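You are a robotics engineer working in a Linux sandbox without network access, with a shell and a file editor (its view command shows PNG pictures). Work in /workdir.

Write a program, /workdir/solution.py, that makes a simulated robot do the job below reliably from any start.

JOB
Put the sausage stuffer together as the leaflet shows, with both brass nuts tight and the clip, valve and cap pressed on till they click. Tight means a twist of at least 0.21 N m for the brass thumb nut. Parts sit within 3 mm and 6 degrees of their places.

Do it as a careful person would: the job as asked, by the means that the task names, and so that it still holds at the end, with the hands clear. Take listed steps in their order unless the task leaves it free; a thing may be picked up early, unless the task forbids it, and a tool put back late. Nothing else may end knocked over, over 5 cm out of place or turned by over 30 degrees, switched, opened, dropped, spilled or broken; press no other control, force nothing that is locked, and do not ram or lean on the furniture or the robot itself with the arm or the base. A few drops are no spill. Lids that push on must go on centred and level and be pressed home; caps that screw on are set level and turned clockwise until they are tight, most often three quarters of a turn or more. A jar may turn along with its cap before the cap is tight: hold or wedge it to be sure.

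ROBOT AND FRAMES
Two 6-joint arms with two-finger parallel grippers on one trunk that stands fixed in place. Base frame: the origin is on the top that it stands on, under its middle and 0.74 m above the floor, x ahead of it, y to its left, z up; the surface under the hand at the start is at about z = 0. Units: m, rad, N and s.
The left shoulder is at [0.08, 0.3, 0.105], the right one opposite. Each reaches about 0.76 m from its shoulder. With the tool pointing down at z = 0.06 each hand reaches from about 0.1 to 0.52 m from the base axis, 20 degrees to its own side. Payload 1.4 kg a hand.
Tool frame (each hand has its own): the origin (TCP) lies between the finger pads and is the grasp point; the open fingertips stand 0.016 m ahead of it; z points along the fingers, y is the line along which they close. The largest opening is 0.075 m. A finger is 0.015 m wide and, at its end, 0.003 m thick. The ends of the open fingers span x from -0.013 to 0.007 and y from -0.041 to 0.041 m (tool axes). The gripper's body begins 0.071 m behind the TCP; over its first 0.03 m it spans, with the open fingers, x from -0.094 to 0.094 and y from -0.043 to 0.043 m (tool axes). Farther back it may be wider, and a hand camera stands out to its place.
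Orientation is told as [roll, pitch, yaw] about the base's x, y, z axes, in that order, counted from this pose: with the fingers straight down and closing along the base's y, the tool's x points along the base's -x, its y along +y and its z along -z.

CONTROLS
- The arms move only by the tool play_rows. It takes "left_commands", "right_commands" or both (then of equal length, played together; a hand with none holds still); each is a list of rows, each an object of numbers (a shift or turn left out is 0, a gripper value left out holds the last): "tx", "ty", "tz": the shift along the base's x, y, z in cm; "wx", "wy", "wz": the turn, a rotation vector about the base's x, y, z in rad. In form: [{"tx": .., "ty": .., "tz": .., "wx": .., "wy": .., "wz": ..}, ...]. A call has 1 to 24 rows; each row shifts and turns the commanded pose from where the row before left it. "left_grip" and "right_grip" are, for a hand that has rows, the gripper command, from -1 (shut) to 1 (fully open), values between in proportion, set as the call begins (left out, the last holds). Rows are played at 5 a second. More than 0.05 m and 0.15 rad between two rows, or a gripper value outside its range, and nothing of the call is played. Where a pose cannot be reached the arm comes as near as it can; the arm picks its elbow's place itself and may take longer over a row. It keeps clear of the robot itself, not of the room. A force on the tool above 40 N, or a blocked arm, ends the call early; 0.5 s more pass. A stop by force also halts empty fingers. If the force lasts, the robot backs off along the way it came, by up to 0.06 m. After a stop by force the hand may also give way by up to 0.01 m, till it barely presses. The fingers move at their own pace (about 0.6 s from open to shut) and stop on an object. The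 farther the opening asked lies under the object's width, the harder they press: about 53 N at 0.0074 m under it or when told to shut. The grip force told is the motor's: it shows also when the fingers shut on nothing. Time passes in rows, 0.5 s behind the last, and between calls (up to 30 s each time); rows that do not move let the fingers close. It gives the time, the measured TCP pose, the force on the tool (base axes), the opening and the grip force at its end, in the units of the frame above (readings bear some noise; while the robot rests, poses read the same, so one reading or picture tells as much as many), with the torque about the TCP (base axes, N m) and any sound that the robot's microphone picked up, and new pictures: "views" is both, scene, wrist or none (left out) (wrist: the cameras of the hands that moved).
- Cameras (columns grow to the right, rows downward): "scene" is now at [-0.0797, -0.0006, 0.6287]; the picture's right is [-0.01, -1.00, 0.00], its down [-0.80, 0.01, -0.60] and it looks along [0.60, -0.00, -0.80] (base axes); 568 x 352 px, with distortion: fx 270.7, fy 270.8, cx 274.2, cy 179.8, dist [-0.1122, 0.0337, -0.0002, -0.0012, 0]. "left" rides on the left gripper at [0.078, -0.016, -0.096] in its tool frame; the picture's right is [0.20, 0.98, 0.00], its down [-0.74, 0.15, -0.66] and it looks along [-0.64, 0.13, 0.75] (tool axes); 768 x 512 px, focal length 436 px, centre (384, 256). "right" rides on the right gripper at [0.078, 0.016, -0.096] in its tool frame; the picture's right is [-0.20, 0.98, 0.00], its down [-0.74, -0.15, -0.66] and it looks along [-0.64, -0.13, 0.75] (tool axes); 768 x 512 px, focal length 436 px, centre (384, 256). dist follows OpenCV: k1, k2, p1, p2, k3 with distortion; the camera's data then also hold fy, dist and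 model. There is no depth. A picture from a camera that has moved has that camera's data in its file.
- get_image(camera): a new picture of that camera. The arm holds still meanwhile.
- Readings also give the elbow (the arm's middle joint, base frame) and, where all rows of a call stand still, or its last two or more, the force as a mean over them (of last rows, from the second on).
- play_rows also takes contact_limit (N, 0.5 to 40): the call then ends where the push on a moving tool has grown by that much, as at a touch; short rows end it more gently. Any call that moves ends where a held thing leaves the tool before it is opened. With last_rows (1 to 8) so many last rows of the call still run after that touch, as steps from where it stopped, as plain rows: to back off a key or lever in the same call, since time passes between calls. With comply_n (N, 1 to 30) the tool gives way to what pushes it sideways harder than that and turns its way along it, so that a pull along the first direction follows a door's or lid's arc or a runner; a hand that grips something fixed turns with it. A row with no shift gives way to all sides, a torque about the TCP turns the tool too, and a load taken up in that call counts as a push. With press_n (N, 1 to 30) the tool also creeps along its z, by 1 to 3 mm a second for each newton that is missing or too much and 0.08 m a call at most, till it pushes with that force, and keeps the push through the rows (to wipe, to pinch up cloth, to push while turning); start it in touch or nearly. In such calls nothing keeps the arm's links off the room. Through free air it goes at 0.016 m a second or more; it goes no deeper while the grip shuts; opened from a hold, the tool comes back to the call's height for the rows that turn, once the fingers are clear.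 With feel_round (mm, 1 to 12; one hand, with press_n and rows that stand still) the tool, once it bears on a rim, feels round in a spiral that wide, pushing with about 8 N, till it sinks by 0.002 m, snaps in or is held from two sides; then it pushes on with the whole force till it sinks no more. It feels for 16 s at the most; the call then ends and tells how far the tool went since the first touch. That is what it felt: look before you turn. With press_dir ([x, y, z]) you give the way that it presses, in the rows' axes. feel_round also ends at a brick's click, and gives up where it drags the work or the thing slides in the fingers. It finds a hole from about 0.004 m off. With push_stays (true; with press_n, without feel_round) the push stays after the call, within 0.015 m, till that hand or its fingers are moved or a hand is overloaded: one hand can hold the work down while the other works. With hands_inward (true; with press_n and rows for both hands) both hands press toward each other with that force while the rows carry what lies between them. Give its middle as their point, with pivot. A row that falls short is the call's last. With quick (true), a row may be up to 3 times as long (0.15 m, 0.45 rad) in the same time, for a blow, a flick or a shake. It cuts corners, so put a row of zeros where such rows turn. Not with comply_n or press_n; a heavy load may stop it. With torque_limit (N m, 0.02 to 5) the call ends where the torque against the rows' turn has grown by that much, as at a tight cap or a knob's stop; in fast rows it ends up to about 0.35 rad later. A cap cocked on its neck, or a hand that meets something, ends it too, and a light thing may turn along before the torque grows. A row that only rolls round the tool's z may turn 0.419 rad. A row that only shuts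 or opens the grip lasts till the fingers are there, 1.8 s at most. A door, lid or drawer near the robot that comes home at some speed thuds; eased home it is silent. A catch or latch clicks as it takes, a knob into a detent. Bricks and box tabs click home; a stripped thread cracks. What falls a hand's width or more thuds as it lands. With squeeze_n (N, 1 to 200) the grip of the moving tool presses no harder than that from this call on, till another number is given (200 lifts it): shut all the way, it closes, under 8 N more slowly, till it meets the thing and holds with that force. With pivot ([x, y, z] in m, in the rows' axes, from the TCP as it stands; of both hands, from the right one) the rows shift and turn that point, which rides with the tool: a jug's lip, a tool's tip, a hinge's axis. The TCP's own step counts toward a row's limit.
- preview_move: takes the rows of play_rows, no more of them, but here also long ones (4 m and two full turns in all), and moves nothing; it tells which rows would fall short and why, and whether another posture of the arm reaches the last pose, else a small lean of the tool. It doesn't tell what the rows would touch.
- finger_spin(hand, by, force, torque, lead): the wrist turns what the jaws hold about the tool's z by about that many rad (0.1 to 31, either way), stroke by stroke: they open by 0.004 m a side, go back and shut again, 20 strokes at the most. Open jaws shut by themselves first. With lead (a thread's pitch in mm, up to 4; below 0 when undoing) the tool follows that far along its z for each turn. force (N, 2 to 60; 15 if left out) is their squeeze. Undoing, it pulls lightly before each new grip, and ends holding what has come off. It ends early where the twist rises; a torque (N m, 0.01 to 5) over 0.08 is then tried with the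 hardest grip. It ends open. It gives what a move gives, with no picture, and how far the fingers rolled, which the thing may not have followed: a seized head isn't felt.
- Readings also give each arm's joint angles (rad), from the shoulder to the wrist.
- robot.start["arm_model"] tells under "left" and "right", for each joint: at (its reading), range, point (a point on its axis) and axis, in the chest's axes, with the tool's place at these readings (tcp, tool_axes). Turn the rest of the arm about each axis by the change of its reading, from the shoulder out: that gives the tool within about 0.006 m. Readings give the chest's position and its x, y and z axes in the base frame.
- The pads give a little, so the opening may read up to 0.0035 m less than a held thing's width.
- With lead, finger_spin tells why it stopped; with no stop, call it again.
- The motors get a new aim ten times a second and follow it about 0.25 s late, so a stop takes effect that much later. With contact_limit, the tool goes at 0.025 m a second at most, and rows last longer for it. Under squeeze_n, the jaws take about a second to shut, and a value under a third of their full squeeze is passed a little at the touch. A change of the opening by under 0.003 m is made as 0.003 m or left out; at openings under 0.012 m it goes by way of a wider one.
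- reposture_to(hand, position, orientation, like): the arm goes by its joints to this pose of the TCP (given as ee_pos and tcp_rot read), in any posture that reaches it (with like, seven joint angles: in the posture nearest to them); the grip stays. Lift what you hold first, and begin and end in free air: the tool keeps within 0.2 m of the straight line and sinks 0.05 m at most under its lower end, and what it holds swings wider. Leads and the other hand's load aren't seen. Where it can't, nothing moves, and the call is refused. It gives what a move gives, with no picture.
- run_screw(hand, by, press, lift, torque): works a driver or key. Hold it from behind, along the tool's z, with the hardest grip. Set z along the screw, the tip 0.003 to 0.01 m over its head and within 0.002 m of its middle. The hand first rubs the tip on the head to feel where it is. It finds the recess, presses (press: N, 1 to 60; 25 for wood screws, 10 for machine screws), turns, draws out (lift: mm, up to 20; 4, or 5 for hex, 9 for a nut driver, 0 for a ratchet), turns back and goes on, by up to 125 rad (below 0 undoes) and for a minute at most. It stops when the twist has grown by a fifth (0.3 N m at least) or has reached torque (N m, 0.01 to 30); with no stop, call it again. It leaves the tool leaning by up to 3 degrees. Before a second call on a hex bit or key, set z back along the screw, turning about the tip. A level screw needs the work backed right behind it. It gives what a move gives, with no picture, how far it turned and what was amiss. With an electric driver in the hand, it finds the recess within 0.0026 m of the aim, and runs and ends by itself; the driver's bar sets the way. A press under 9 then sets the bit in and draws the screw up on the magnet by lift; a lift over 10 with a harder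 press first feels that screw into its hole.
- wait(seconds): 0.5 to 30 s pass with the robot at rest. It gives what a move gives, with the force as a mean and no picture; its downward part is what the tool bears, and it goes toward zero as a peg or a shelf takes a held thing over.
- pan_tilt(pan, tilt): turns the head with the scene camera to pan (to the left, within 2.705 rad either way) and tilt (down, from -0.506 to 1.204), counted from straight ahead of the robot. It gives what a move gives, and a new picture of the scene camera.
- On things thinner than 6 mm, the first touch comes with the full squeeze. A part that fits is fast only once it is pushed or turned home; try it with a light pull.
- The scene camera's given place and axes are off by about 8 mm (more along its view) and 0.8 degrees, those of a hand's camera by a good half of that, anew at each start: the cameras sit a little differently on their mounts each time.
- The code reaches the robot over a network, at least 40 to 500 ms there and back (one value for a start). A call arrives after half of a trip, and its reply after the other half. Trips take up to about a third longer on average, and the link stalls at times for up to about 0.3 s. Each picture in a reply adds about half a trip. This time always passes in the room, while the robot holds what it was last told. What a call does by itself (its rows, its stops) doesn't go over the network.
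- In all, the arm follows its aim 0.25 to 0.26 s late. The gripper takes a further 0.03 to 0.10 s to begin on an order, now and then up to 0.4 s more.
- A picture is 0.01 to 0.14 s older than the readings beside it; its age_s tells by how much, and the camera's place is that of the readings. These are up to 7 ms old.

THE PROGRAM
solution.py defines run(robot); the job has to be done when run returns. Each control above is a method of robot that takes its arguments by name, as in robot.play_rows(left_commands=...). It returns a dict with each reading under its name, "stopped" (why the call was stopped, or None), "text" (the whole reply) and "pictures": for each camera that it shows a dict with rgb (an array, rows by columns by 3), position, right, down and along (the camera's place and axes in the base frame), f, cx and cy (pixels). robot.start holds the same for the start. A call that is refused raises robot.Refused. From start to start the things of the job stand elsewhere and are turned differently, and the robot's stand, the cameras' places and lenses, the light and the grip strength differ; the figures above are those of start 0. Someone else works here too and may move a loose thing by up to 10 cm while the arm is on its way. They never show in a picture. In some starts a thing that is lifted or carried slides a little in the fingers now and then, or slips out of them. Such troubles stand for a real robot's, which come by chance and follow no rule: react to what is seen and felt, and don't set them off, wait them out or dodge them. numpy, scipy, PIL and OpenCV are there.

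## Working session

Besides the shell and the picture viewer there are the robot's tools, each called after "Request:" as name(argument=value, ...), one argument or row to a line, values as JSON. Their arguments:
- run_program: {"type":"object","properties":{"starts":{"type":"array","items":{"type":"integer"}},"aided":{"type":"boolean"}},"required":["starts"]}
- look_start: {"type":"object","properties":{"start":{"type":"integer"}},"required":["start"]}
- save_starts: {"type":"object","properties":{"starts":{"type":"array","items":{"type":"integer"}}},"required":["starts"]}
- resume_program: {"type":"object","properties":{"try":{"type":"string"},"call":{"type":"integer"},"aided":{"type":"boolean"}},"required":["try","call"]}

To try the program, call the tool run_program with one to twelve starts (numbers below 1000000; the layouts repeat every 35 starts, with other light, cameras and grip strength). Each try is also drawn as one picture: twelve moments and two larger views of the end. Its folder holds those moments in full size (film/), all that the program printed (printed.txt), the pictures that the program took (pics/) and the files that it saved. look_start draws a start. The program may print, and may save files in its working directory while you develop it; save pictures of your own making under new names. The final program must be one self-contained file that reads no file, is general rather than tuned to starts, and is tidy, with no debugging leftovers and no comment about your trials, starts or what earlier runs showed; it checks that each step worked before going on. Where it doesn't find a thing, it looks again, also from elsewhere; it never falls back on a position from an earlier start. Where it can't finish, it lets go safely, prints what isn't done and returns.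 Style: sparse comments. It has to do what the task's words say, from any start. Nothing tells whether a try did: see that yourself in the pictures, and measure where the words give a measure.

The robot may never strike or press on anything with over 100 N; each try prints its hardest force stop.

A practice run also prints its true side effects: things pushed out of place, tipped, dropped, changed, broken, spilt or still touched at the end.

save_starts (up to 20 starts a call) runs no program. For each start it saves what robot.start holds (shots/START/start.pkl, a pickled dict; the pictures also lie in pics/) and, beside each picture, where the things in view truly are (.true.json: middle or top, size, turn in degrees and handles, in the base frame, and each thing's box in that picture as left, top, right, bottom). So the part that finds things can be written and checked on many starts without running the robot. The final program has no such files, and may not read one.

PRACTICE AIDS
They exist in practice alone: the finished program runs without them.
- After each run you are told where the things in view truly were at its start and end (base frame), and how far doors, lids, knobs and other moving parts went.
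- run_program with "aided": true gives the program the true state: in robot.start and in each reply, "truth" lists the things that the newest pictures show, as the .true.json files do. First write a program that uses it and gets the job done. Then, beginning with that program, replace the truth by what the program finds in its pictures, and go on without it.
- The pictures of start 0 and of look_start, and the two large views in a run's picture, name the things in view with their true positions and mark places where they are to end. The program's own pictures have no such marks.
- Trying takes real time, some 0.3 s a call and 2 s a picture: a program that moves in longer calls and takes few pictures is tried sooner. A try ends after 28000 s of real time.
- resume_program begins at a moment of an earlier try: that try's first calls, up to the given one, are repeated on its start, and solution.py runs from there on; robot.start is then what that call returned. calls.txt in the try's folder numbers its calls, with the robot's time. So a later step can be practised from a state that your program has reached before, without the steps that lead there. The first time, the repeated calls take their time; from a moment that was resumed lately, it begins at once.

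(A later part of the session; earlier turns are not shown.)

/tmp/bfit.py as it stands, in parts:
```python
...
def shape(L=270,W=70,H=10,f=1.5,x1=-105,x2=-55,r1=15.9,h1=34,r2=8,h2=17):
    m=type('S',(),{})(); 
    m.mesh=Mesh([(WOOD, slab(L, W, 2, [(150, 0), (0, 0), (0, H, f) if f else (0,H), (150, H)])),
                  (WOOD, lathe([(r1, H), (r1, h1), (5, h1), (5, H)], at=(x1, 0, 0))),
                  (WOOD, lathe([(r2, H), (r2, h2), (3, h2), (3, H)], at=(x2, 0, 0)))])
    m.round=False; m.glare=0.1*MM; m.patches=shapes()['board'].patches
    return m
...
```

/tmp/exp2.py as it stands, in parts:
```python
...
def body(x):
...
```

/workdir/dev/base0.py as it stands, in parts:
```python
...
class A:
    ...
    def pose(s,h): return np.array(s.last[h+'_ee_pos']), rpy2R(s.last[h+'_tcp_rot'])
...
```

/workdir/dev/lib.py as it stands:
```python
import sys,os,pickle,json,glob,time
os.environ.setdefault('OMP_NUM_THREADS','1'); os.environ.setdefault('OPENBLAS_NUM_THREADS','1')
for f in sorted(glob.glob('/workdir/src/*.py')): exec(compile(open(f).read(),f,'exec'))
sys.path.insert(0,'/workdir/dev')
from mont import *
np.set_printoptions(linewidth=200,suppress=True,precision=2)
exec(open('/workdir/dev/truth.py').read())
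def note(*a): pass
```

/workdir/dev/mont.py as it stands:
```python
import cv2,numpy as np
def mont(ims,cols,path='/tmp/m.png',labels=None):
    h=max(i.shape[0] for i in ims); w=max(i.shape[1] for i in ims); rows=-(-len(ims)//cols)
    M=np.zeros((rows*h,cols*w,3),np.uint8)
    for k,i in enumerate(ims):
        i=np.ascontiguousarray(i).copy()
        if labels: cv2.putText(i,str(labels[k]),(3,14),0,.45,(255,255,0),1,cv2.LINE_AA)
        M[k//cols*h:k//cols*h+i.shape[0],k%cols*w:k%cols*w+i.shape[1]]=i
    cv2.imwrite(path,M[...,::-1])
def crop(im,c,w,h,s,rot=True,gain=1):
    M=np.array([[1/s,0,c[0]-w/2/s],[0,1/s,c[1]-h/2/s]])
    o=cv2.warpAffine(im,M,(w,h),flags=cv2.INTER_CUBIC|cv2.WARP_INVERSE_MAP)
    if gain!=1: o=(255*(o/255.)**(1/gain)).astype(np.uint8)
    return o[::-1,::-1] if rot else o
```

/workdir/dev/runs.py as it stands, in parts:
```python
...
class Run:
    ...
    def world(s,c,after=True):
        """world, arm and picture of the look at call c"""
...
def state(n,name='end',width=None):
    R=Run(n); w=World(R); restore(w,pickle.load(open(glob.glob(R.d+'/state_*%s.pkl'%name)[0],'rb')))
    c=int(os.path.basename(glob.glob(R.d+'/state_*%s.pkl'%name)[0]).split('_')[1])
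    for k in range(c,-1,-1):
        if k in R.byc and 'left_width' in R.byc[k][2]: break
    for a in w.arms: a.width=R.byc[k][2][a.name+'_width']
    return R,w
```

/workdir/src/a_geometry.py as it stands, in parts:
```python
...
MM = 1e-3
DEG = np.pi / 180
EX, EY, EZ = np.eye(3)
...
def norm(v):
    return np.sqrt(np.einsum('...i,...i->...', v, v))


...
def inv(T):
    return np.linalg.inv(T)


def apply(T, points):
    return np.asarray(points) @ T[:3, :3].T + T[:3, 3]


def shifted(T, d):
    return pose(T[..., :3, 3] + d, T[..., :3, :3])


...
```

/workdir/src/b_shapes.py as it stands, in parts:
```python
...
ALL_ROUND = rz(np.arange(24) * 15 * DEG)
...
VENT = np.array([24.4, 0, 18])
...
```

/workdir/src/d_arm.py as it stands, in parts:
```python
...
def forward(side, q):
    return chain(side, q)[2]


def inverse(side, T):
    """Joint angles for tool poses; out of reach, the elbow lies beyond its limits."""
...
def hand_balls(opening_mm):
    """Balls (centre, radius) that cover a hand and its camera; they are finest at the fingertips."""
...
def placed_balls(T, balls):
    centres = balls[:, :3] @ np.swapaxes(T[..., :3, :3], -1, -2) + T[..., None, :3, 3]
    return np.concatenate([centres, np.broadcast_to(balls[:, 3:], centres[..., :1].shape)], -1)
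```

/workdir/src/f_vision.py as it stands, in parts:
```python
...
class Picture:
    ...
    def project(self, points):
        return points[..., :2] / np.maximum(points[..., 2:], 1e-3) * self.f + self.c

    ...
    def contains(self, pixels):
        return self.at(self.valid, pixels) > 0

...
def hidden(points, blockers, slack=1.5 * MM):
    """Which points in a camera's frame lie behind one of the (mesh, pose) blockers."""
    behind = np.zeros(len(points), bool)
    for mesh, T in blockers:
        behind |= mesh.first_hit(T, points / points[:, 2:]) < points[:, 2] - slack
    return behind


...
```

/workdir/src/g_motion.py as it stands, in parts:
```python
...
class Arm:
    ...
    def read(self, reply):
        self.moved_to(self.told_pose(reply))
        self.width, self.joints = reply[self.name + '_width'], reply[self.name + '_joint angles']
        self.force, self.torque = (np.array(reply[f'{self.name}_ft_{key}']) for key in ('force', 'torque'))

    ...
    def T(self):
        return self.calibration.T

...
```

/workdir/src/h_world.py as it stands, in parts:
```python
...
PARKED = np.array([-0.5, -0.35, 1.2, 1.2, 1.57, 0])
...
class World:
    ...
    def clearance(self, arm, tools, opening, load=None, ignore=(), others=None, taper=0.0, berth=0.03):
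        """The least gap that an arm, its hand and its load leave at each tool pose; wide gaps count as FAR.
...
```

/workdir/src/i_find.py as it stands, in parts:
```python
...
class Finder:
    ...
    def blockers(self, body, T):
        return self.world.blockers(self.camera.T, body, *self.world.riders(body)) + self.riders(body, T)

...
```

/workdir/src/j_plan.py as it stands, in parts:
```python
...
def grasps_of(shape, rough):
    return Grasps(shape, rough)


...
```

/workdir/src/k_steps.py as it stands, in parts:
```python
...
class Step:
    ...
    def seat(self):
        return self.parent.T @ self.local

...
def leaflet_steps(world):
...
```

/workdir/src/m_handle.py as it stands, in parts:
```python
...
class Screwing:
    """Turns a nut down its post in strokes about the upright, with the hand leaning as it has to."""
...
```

```bash
cd /workdir; cat > /tmp/a.py <<'E'
exec(open('/workdir/dev/runs.py').read())
R,w=state('44.385','end')
steps=leaflet_steps(w)
for b in w.bodies: print(b.kind,b.known,b.fitted,(b.middle/MM).round(), np.degrees(np.arctan2(b.T[1,0],b.T[0,0])).round())
step=steps[8]
grasps=grasps_of(step.body.shape,False)
leans = np.round(np.arctan2(grasps.poses[:, 1, 2], -grasps.poses[:, 2, 2]) / DEG)
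lowest = placed_balls(grasps.poses, hand_balls(30))[..., 2].min(1)
for arm in w.arms:
  for lean in np.unique(leans[abs(leans)<91]):
    usable = np.flatnonzero((leans == lean) & (lowest > 3 * MM))
    if not len(usable): continue
    k = usable[grasps.costs[usable].argmin()]
    tools = pose(R=Screwing.TURNS) @ grasps.poses[k]
    placed=step.seat@tools
    room=arm.calibration.room(inverse(arm.side, np.stack([placed, shifted(placed, 0.012 * EZ)]))).min(0)
    cl=w.clearance(arm, placed, 0.038, ignore=[step.body], others=[forward(-arm.side, PARKED)],taper=30)
    cl2=w.clearance(arm, placed, 0.038, ignore=[step.body,w['leaflet']], others=[forward(-arm.side, PARKED)],taper=30)
    print(arm.name,lean,''.join('.' if r<0 else ',' if r<0.1 else '#' if c>2*MM else 'l' if c2>2*MM else 'x' for r,c,c2 in zip(room,cl,cl2)), grasps.costs[k].round(2))
E
python3 /tmp/a.py; cat src/d_arm.py
```

```text
frame True False [428.  43.  87.] -2.0
leaflet True False [634.  49. 129.] -86.0
board True False [ 439. -228.   17.] -90.0
barrel True True [429.  83.  62.] -2.0
yoke True True [429.  66. 167.] -2.0
piston True True [429.  90. 106.] -3.0
crank True False [ 325. -342.   11.] -69.0
pan True True [424. -26.  22.] 179.0
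horn True True [428.   1.  36.] -1.0
clip True True [428.  41.  56.] -2.0
rod True False [ 440. -123.   74.] -5.0
cap True False [ 363. -170.   11.] 0.0
nut True True [359.  92. 164.] -2.0
nut True False [500.  86. 171.] 43.0
valve True True [453.  89. 111.] 162.0
left -50.0 ...............................xxxxxxxxxxxxxxxxx 1.47
left -40.0 ................................xxxx#xxxxxxxxxx. 1.11
left -30.0 ..................................,###xxxxxxx... 1.04
left -20.0 ................................................ 0.84
left -10.0 ................................................ 0.72
left 0.0 ................................................ 0.29
left 10.0 ................................................ 0.68
left 20.0 ................................................ 0.41
left 30.0 .......,..............,,........................ 0.69
left 40.0 .......x..............,x,....................... 1.11
right -50.0 ..........................,xxxxxxxx............. 1.47
right -40.0 ................................................ 1.11
right -30.0 ................................................ 1.04
right -20.0 ................................................ 0.84
right -10.0 ................................................ 0.72
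right 0.0 ................................................ 0.29
right 10.0 ................................................ 0.68
right 20.0 ................................................ 0.41
right 30.0 ................................................ 0.69
right 40.0 ................................................ 1.11


# ---------------------------------------------------------------- the arms' geometry

LOW = np.array([-2.583, -1.536, 0.38, -1.536, 0.035, -2.059])
HIGH = np.array([3.019, 2.059, 3.054, 1.536, 3.107, 2.059])
STRETCH = np.array([0, 0, 0.1, 0, 0, 0])
LINKS = np.array([[0.02, 0, 0], [0, 0, 0.264], [-0.06, 0, 0.245], [0, 0, 0.0741], [0, 0, 0], [0.044, 0, 0.1662]])
FULL_OPENING = 0.075
# Cross-sections of a finger: z, back and front x, inner and outer offset from the pad (mm)
FINGER = np.array([(-59, -65.8, 8.9, 2.3, 24.6), (-13.8, -27.4, 8.1, 0, 6.4), (11.5, -9.7, 7.6, 0, 2.2),
                   (14, -3.1, 7.1, -0.5, 1.8)])


def shoulder(side):
    return np.array([0.06, 0.3 * side, 0.105])


def chain(side, q):
    """The joints' points (the last is the TCP), their axes and the tool's pose."""
    turns = (rz(-side * q[..., 0]), ry(q[..., 1]), ry(q[..., 2]), ry(q[..., 3]),
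             rx(-side * (q[..., 4] - np.pi / 2)), rz(-side * q[..., 5]))
    R, points, axes = np.eye(3), [shoulder(side) + 0 * q[..., :1]], []
    for turn, link, axis in zip(turns, LINKS, (-side * EZ, EY, EY, EY, -side * EX, -side * EZ)):
        R = R @ turn
        axes.append(R @ axis)
        points.append(points[-1] + R @ link)
    return np.stack(points, -2), np.stack(axes, -2), pose(points[-1], R)


def forward(side, q):
    return chain(side, q)[2]


def inverse(side, T):
    """Joint angles for tool poses; out of reach, the elbow lies beyond its limits."""
    w = T[..., :3, 3] - T[..., :3, :3] @ LINKS[5] - shoulder(side)
    heading = np.arctan2(w[..., 1], w[..., 0])
    M = rz(-heading) @ T[..., :3, :3]
    pitch = np.arctan2(M[..., 0, 2], M[..., 2, 2]) % (2 * np.pi)
    u = norm(w[..., :2]) - LINKS[0, 0] - LINKS[3, 2] * np.sin(pitch)
    v = w[..., 2] - LINKS[3, 2] * np.cos(pitch)
    upper, fore = norm(LINKS[1:3])
    cosine = (u * u + v * v - upper ** 2 - fore ** 2) / (2 * upper * fore)
    bend = np.arccos(np.clip(cosine, -1, 1)) - np.sqrt(2 * np.maximum(cosine - 1, 0))
    lift = np.arctan2(u, v) - np.arctan2(fore * np.sin(bend), upper + fore * cosine)
    elbow = bend + np.arctan2(-LINKS[2, 0], LINKS[2, 2])
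    return np.stack([-side * heading, lift, elbow, pitch - lift - elbow,
                     np.pi / 2 + side * np.arcsin(np.clip(M[..., 1, 2], -1, 1)),
                     -side * np.arctan2(M[..., 1, 0], M[..., 1, 1])], -1)


def gravity_torques(points, axes):
    middles = (points[1:6] + points[2:7]) / 2
    moments = np.cross(middles[None] - points[:6, None], -9.81 * EZ) * np.array([1.47, 0.98, 0.47, 0.4, 0.6])[:, None]
    return (np.einsum('jkc,jc->jk', moments, axes) * np.triu(np.ones((6, 5)), -1)).sum(1)


def finger_lofts(opening, sections=FINGER):
    lofts = []
    for s in (-1, 1):
        pad = opening / MM / 2
        rings = [[(front, s * (pad + inner), z), (front, s * (pad + outer), z),
                  (back, s * (pad + 0.4 * inner + 0.6 * outer), z), (back, s * (pad + inner), z)][::s]
                 for z, back, front, inner, outer in sections]
        lofts.append((BLACK, np.array(rings + [[np.mean(rings[-1], 0)] * 4])))
    return lofts


HAND_BODY = [(BLACK, box(-70, 10, -62, 62, -77, -54)), (BLACK, box(-94, -15, -43, 43, -101, -71)),
             (BLACK, lathe([(0, -200), (32, -200), (32, -77), (0, -77)], at=(-44, 0, 0), n=12))]


@functools.lru_cache(200)
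def hand_mesh(opening_mm):
    return Mesh(finger_lofts(opening_mm * MM) + HAND_BODY)


@functools.lru_cache(200)
def hand_balls(opening_mm):
    """Balls (centre, radius) that cover a hand and its camera; they are finest at the fingertips."""
    sections = np.r_[FINGER[:2], [(10, -13, 7.5, 0, 3.2), (16, -8, 7, 0, 3)]]
    fingers = Mesh(finger_lofts(opening_mm * MM, sections))
    fine, coarse = fingers.surface(3.5 * MM)[0], fingers.surface(9 * MM)[0]
    groups = [(fine[fine[:, 2] > -0.012], 0), (coarse[coarse[:, 2] <= -0.012], 2 * MM),
              (Mesh(HAND_BODY).surface(20 * MM)[0], 7 * MM),
              ([(x, y, -0.1) for x in (0.02, 0.05, 0.078) for y in (-0.016, 0.016)], 20 * MM)]
    return np.concatenate([np.c_[p, np.full(len(p), r)] for p, r in groups])


def link_balls(side, q):
    points = chain(side, q)[0]
    forearm = points[..., 2, :] + (rz(-side * q[..., 0]) @ ry(q[..., 1] + q[..., 2]))[..., 0] * LINKS[2, 0]
    spans = ((points[..., 1, :], points[..., 2, :], 0.05), (forearm, points[..., 3, :], 0.042),
             (points[..., 3, :], points[..., 4, :], 0.042))
    return np.stack([np.concatenate([a + (b - a) * t, r + 0 * a[..., :1]], -1)
                     for a, b, r in spans for t in np.linspace(0, 1, 6)], -2)


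def guard_gap(side, q, hand, links):
    """How far the balls of a hand and its arm are from the bases, the upper arm and the mast, which the robot guards."""
    def from_rod(balls, a, b, radius):
        offsets, along = balls[..., :3] - a, b - a
        share = np.clip((offsets * along).sum(-1, keepdims=True) / norm(along)[..., None] ** 2, 0, 1)
        return (norm(offsets - share * along) - balls[..., 3]).min(-1) - radius

    both, points = np.concatenate([hand, links], -2), chain(side, q)[0][..., None, :]
    return np.min([from_rod(hand, shoulder(side) - 0.2 * EZ, shoulder(side) - 0.06 * EZ, 0.08),
                   from_rod(both, shoulder(-side) - 0.2 * EZ, shoulder(-side) - 0.06 * EZ, 0.08),
                   from_rod(hand, points[..., 1, :, :], points[..., 2, :, :], 0.051),
                   from_rod(both, -0.013 * EX, -0.013 * EX + EZ, 0.037)], 0)


def placed_balls(T, balls):
    centres = balls[:, :3] @ np.swapaxes(T[..., :3, :3], -1, -2) + T[..., None, :3, 3]
    return np.concatenate([centres, np.broadcast_to(balls[:, 3:], centres[..., :1].shape)], -1)
```

View /workdir/runs/044_start385/film.png

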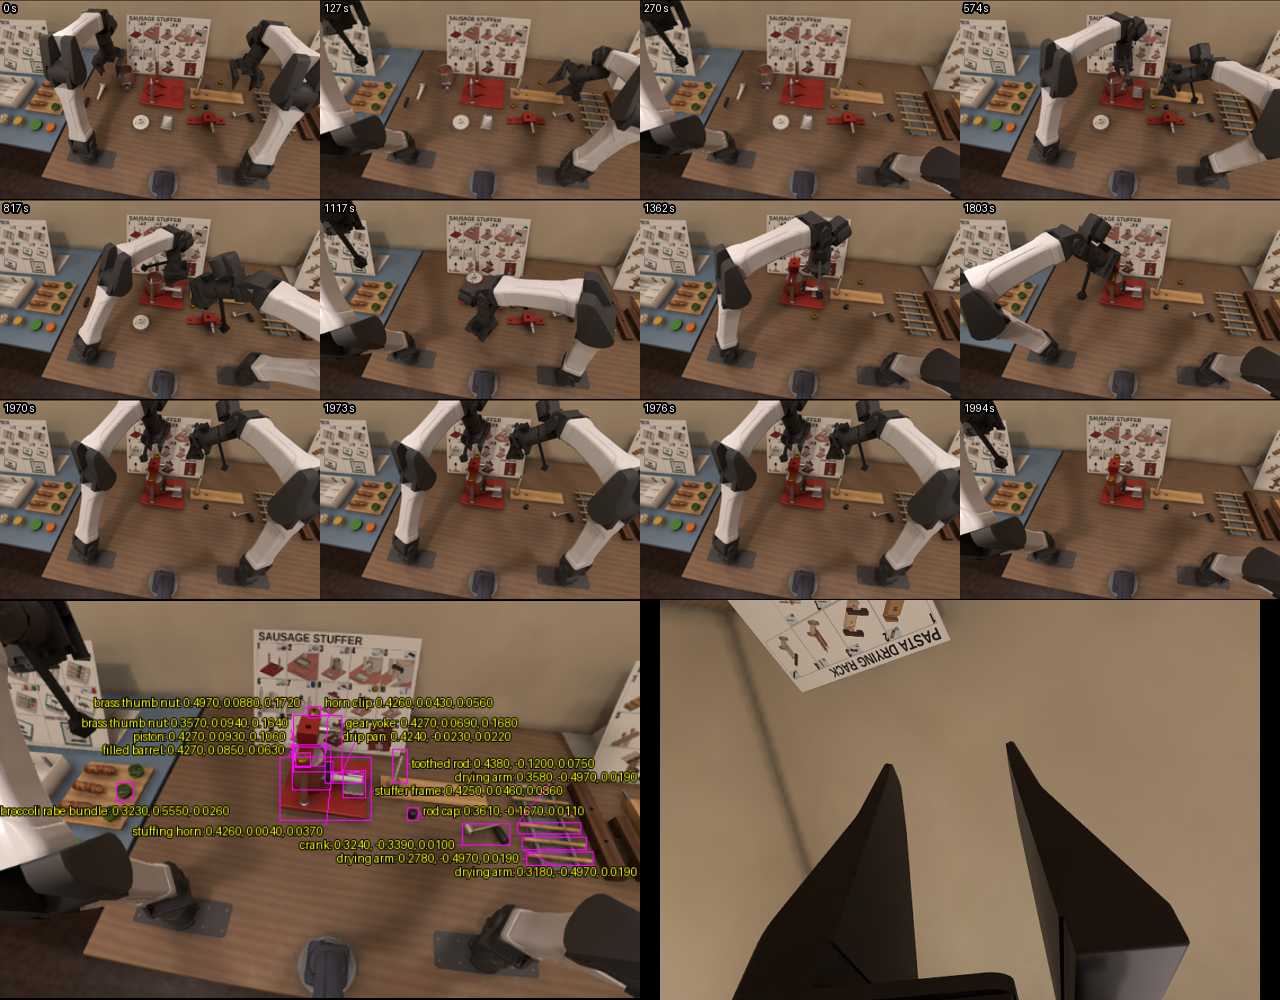

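```bash
cd /workdir; cat > /tmp/a.py <<'E'
exec(open('/workdir/dev/runs.py').read())
R,w=state('44.385','end')
steps=leaflet_steps(w)
step=steps[8]
grasps=grasps_of(step.body.shape,False)
leans = np.round(np.arctan2(grasps.poses[:, 1, 2], -grasps.poses[:, 2, 2]) / DEG)
lowest = placed_balls(grasps.poses, hand_balls(30))[..., 2].min(1)
print(len(grasps.poses))
for arm in w.arms[:1]:
  for lean in (-60,-50,-40,-30):
    usable = np.flatnonzero((leans == lean))
    for k in usable[np.argsort(grasps.costs[usable])][:30]:
        tools = pose(R=Screwing.TURNS) @ grasps.poses[k]
        placed=step.seat@tools
        room=arm.calibration.room(inverse(arm.side, np.stack([placed, shifted(placed, 0.012 * EZ)]))).min(0)
        cl=w.clearance(arm, placed, 0.038, ignore=[step.body], others=[forward(-arm.side, PARKED)],taper=30)
        off=apply(inv(grasps.poses[k]),np.array([0,0,10.4*MM]))/MM
        print(arm.name,lean,off.round(),'low %.1f'%(lowest[k]/MM),'%.2f'%grasps.costs[k],' '.join('%3.0f'%(c/MM) if r>0.1 else '  ,' if r>0 else '  .' for r,c in list(zip(room,cl))[28:]))
E
python3 /tmp/a.py
```

```text
386
left -60 [-1.  0.  5.] low -5.5 1.58   .   .   ,  -2  -3  -2  -4  -4  -5  -4  -5  -3  -2  -3  -2  -2  -2  -1  -1   0
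left -60 [-1.  0.  9.] low -3.5 1.62   .   .   ,  -3  -3  -3  -4  -5  -5  -5  -4  -3  -3  -3  -3  -3  -2  -1  -1   0
left -60 [3. 0. 5.] low -2.1 1.90   .   .   ,  -3  -3  -3  -4  -4  -5  -4  -5  -3  -3  -3  -2  -2  -2  -1  -1  -0
left -60 [-5.  0.  5.] low -9.0 1.90   .   .   ,  -2  -3  -3  -4  -5  -5  -5  -4  -3  -3  -3  -3  -2  -2  -1  -1   0
left -60 [3. 0. 9.] low -0.1 1.91   .   .   ,  -2  -2  -2  -4  -5  -5  -5  -4  -2  -2  -2  -2  -2  -1  -1  -1   1
left -60 [ 3.  0. 12.] low 1.4 1.96   .   .   .  -1  -1  -1  -4  -5  -5  -5  -4  -1  -1  -1  -1  -1  -1  -1  -1   2
left -60 [-1.  0. 12.] low -2.0 2.13   .   .   .  -3  -3  -3  -4  -5  -5  -5  -4  -3  -3  -3  -2  -2  -1  -1  -1   1
left -60 [-5.  0.  9.] low -7.0 2.19   .   .   ,  -2  -3  -2  -4  -5  -5  -5  -4  -3  -3  -3  -2  -2  -1  -1  -0   0
left -60 [-5.  0. 12.] low -5.5 3.36   .   .   ,  -2  -3  -3  -4  -5  -5  -5  -4  -2  -3  -2  -2  -2  -1  -1  -1   0
left -60 [ 3.  0. 14.] low 2.7 4.08   .   .   .  -1  -1  -1  -4  -5  -4  -5  -4  -1  -1  -1  -1  -1  -1  -1   0   3
left -60 [-1.  0. 14.] low -0.8 4.24   .   .   .  -2  -2  -2  -4  -5  -5  -5  -4  -2  -2  -2  -2  -2  -1  -1  -1   2
left -50 [-1.  0.  5.] low -2.2 1.14   .   .   .  -1  -1  -1  -3  -5  -4  -5  -4  -1  -1  -1  -1  -1  -1  -1  -1   0
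left -50 [-1.  0.  9.] low 0.4 1.18   .   .   .  -1  -1  -1  -3  -5  -4  -5  -4  -1  -1  -1  -1  -1  -1  -1  -1   0
left -50 [3. 0. 5.] low 0.8 1.46   .   .   .  -1  -1  -1  -3  -5  -3  -5  -3  -1  -1  -1  -1  -1  -1  -1  -1  -0
left -50 [-5.  0.  5.] low -5.3 1.46   .   .   .  -1  -2  -2  -3  -4  -4  -4  -3  -2  -2  -2  -1  -1  -1  -1  -1  -0
left -50 [3. 0. 9.] low 3.4 1.47   .   .   .  -1  -0  -1  -3  -4  -4  -4  -3  -1  -1  -1  -1  -1  -1  -1  -1   1
left -50 [ 3.  0. 12.] low 5.3 1.52   .   .   .  -1  -1  -1  -2  -3  -3  -3  -3  -1  -1  -1  -1  -1  -1  -1  -1   1
left -50 [-1.  0. 12.] low 2.3 1.76   .   .   .  -1  -1  -1  -3  -4  -4  -4  -3  -1  -1  -1  -1  -1  -1  -1  -1   1
left -50 [-5.  0.  9.] low -2.7 1.81   .   .   .  -1  -1  -1  -3  -5  -4  -5  -3  -1  -1  -1  -1  -1  -1  -1  -1   0
left -50 [ 3.  0. 14.] low 7.0 3.11   .   .   .  -1  -1  -1  -2  -3  -3  -3  -2  -1  -1  -1  -1  -1  -1  -1  -1   2
left -50 [-5.  0. 12.] low -0.8 3.30   .   .   .  -1  -1  -1  -3  -5  -4  -4  -3  -1  -1  -1  -1  -1  -1  -1  -0   1
left -50 [-1.  0. 14.] low 3.9 3.41   .   .   .  -1  -1  -1  -3  -4  -4  -4  -3  -1  -1  -1  -1  -1  -1  -1  -0   3
left -40 [-1.  0.  5.] low -2.6 0.78   .   .   .   .  -1  -1  -1  -0   0  -0  -1  -1  -1  -1  -1  -1  -1  -1  -1   ,
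left -40 [-1.  0.  9.] low 0.5 0.82   .   .   .   .  -1  -1  -1  -1   0  -1  -1  -1  -1  -1  -1  -1  -1  -1  -1   ,
left -40 [3. 0. 5.] low 0.0 1.10   .   .   .   .  -1  -1  -0   1   1   1   0  -1  -1  -1  -1  -1  -1  -1  -0   ,
left -40 [-5.  0.  5.] low -5.1 1.10   .   .   .   .  -1  -1  -1  -1  -0  -1  -1  -0  -1  -1  -1  -1  -0  -1  -1   ,
left -40 [3. 0. 9.] low 3.1 1.11   .   .   .   .  -1  -1   0   1   2   1   0  -1  -1  -1  -1  -1  -1  -1  -1   .
left -40 [ 3.  0. 12.] low 5.4 1.34   .   .   .   .  -1  -1  -1   2   2   1  -1  -1  -1  -1  -1  -1  -1  -1  -1   .
left -40 [-1.  0. 12.] low 2.8 1.49   .   .   .   .  -0  -0  -1  -0   0  -0  -0  -1  -1  -1  -1  -1  -1  -1  -1   .
left -40 [-5.  0.  9.] low -2.1 1.52   .   .   .   .  -1  -0  -1  -1  -1  -1  -1  -1  -1  -1  -1  -1  -1  -0  -1   ,
left -40 [ 3.  0. 14.] low 7.3 2.35   .   .   .   .  -0  -0   0   1   3   1   0   0   0  -0  -1  -1  -0   0   0   .
left -40 [-1.  0. 15.] low 4.7 2.62   .   .   .   .  -1  -1  -1  -1   0  -1  -1  -1  -1  -1  -1  -1  -1  -1  -0   .
left -40 [-5.  0. 12.] low 0.2 3.35   .   .   .   .  -1  -1  -1  -1  -1  -1  -1  -1  -1  -1  -1  -1  -1  -1  -1   ,
left -30 [-1.  0.  5.] low -2.7 0.50   .   .   .   .   .   .   ,   2   2   1   1  -0  -1  -1  -1  -1  -1   .   .   .
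left -30 [-1.  0.  9.] low 0.8 0.54   .   .   .   .   .   .   ,   2   2   2   1  -1  -1  -1  -1  -1  -1   .   .   .
left -30 [3. 0. 5.] low -0.7 0.67   .   .   .   .   .   .   ,   2   2   1   1   0   0  -0  -1  -1   ,   .   .   .
left -30 [-5.  0.  5.] low -4.7 0.67   .   .   .   .   .   .  -1   0   2   0  -1  -1  -1  -1  -1  -1  -1   ,   .   .
left -30 [3. 0. 9.] low 2.8 0.69   .   .   .   .   .   .   .   3   3   3   3   2   1   0   0   0   ,   .   .   .
left -30 [-1.  0. 12.] low 3.4 1.04   .   .   .   .   .   .   ,   3   3   3   1   1   1   0  -0   0   0   .   .   .
left -30 [ 3.  0. 12.] low 5.4 1.06   .   .   .   .   .   .   .   6   6   6   4   3   2   2   2   2   ,   .   .   .
left -30 [-5.  0.  9.] low -1.2 1.09   .   .   .   .   .   .  -1   1   2   1  -1  -0  -1  -1  -1  -1  -1   ,   .   .
left -30 [ 3.  0. 15.] low 7.6 1.78   .   .   .   .   .   .   .   6   6   5   4   3   3   2   1   1   ,   .   .   .
left -30 [-1.  0. 14.] low 5.6 1.89   .   .   .   .   .   .   ,   4   6   4   2   2   0  -0  -1  -1   ,   .   .   .
left -30 [-5.  0. 12.] low 1.4 2.66   .   .   .   .   .   .  -1   1   2   1  -0  -0  -1  -1  -1  -1  -1   ,   .   .
```

```bash
cd /workdir; cat dev/valve.py | head -30; python3 dev/valve.py 44 | cut -c1-330 | head -60
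```

```text
"""valve.py RUN... : hold and outcome of each valve insertion"""
exec(open('/workdir/dev/runs.py').read())
for run in sys.argv[1:]:
  for d in sorted(glob.glob('/workdir/runs/%03d_start*'%int(run)),key=lambda d:int(d.split('start')[1])):
    t=open(d+'/log.txt').read()
    if '===== valve' not in t or not os.path.exists(d+'/looks.pkl'): continue
    part=t.split('===== valve')[1].split('=====')[0]; R=Run('%s.%s'%(run,d.split('start')[1])); out=[]
    for l in part.split('\n'):
        m=re.match(r'#(\d+) \d+s +(move|probe|coaxed|slid|TROUBLE|reply.*snap|pressed)(.*)',l)
        if not m: continue
        if m[2]=='move': out.append('\n    M'+m[3][-5]); first=True
        elif m[2]=='probe':
            if first:
                w,arm,pic=R.world(max(k for k in R.looks if k<=int(m[1]))); a=[x for x in w.arms if x.held][0]
                out.append('%s lean %.0f off%s'%(a.name,np.degrees(np.arccos(-a.T[2,2])),(apply(a.held.local,(0,0,.0075))/MM).round()[[0,2]])); first=False
            out.append('p%.1f'%float(m[3].split()[-1]))
        elif m[2]=='pressed':
            if not out[-1].startswith('P'): out.append('P')
        else: out.append({'coaxed':'c'+m[3].split(' ')[1] if m[3] else '','slid':'s','TROUBLE':'T:'+m[3][:40]}.get(m[2],'SNAP'))
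    print(run,d.split('start')[1],*out)
44 362 
    MT 
    Ma left lean 72 off[ 0. 15.] p-0.0 c10 p2.9 s P SNAP P
44 366 
    MT 
    MT 
    Ma left lean 53 off[-1. 16.] p0.2 c4 p1.4 c0 s P SNAP P
44 372 
    MT T: the rod is not where it was 
    MT 
    Ma left lean 52 off[-2. 16.] p0.3 c3 s P SNAP P
44 373 T: there is no way to take the valve T: there is no way to take the valve 
    Mr 
    Ma left lean 54 off[-1. 15.] p0.6 c2 s P SNAP P
44 377 
    MT 
    Ma right lean 74 off[ 1. 15.] p-0.4 c11 p1.1 c21 p1.6 c1 p2.4 s P SNAP
44 379 
    MT T: the rod is not where it was 
    MT 
    Ma left lean 81 off[ 6. 13.] p0.0 c11 s P SNAP P
44 380 
    Ma right lean 73 off[ 3. 13.] p-0.4 c11 p-0.1 c15 T: in hand the valve does not show in the  p0.1 c9 p0.4 c17 p-0.2 c21 p-0.2 c21 p-0.1 c16 T: in hand the valve does not go in p0.3 c8 p0.6 c8 p0.7 c16 p0.8 c8 p0.5 c8 T: in hand the valve does not go in T: the valve does not go in 
    Ma right lean 84 off[ 4. 13.] p0.5 c11 p0.5 c21 p0.6 c15 p0.1 c21 p0.3 c21 T: in hand the valve does not go in T: in hand the valve cannot be put there a T: in hand the valve cannot be put there a T: the valve cannot be put there as it is  
    Ma right lean 82 off[ 5. 13.] p0.1 c11 p0.3 c7 p0.3 c15 p1.4 c16 p0.6 c15 T: in hand the valve does not go in T: in hand the valve cannot be put there a T: in hand the valve cannot be put there a T: the valve cannot be put there as it is  
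    Ma right lean 82 off[ 6. 14.] p0.3 c11 p0.2 c15 p0.5 c9 p2.4 s P p-5.4 c8 p0.3 c21 p-0.1 c15 p0.4 c16 p0.9 c21 T: in hand the valve does not go in T: in hand the valve cannot be put there a T: in hand the valve cannot be put there a T: the valve cannot be put there as it is  
    MT 
    Ma left lean 53 off[-2. 16.] p0.1 c11 p0.0 c21 p-0.1 c16 s P SNAP P
44 382 
    MT 
    Ma right lean 54 off[-1. 15.] p0.1 c3 p2.0 s P T: there is no way to take the valve 
    Ma T: the fingers did not get round the valve 
    Ma s P SNAP P
44 384 
    MT 
    Ma right lean 83 off[ 5. 12.] p-0.1 c9 p1.9 c1 s P SNAP P
44 385 
    MT T: there is no way to take the valve 
    Ma right lean 72 off[ 2. 14.] p-0.2 c0 p3.7 s P SNAP P
44 387 
    MT 
    Ma right lean 59 off[ 0. 14.] p0.6 c4 p-3.5 c0 s P p-3.9 c0 s P 
    Ma left lean 27 off[ 1. 14.] p-17.9 c11 p-12.2 SNAP c10
```

```bash
cd /workdir; cat dev/lib.py | head -80; cat > /tmp/a.py <<'E'
exec(open('/workdir/dev/runs.py').read())
ims=[]
for n in ('380','372','387','366'):
    R=Run('44.'+n); got=[]
    for c in sorted(R.looks):
        st=R.looks[c][4]
        if not st['bodies'][5][2] or st['bodies'][14][3]: continue
        got.append(c)
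    rows=[]
    for c in got:
        w,arm,pic=R.world(c); p=w['piston']; T=inv(arm.camera.T)@p.T
        ring=apply(T,ALL_ROUND@VENT*MM)
        px=pic.project(ring)
        if (ring[:,2]<0.03).any() or pic.contains(px).mean()<0.6 or norm(T[:3,3])>0.4: continue
        vis=~hidden(ring,w.blockers(arm.camera.T,p)+[(p.shape.mesh,T)])
        if vis.mean()<0.4: continue
        lo,hi=px.min(0)-25,px.max(0)+25; lo=np.maximum(lo,0).astype(int); hi=hi.astype(int)
        im=pic.rgb.copy(); v=pic.project(apply(T,VENT*MM)); cv2.circle(im,tuple(v.round().astype(int).tolist()),1,(255,0,0),-1)
        im=cv2.resize(im[lo[1]:hi[1],lo[0]:hi[0]],(150,130)); cv2.putText(im,'%s %d'%(n,c),(2,12),0,0.4,(255,255,0)); rows.append(im)
    k=np.linspace(0,len(rows)-1,16).astype(int); ims+= [rows[i] for i in k]; print(n,len(rows))
cv2.imwrite('/tmp/m.png',np.concatenate([np.concatenate(ims[i:i+8],1) for i in range(0,len(ims),8)])[...,::-1])
E
time python3 /tmp/a.py
```

```text
import sys,os,pickle,json,glob,time
os.environ.setdefault('OMP_NUM_THREADS','1'); os.environ.setdefault('OPENBLAS_NUM_THREADS','1')
for f in sorted(glob.glob('/workdir/src/*.py')): exec(compile(open(f).read(),f,'exec'))
sys.path.insert(0,'/workdir/dev')
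from mont import *
np.set_printoptions(linewidth=200,suppress=True,precision=2)
exec(open('/workdir/dev/truth.py').read())
def note(*a): pass
380 184
372 37
387 67
366 46
real	1m58.809s
user	1m51.220s
sys	0m7.601s
```

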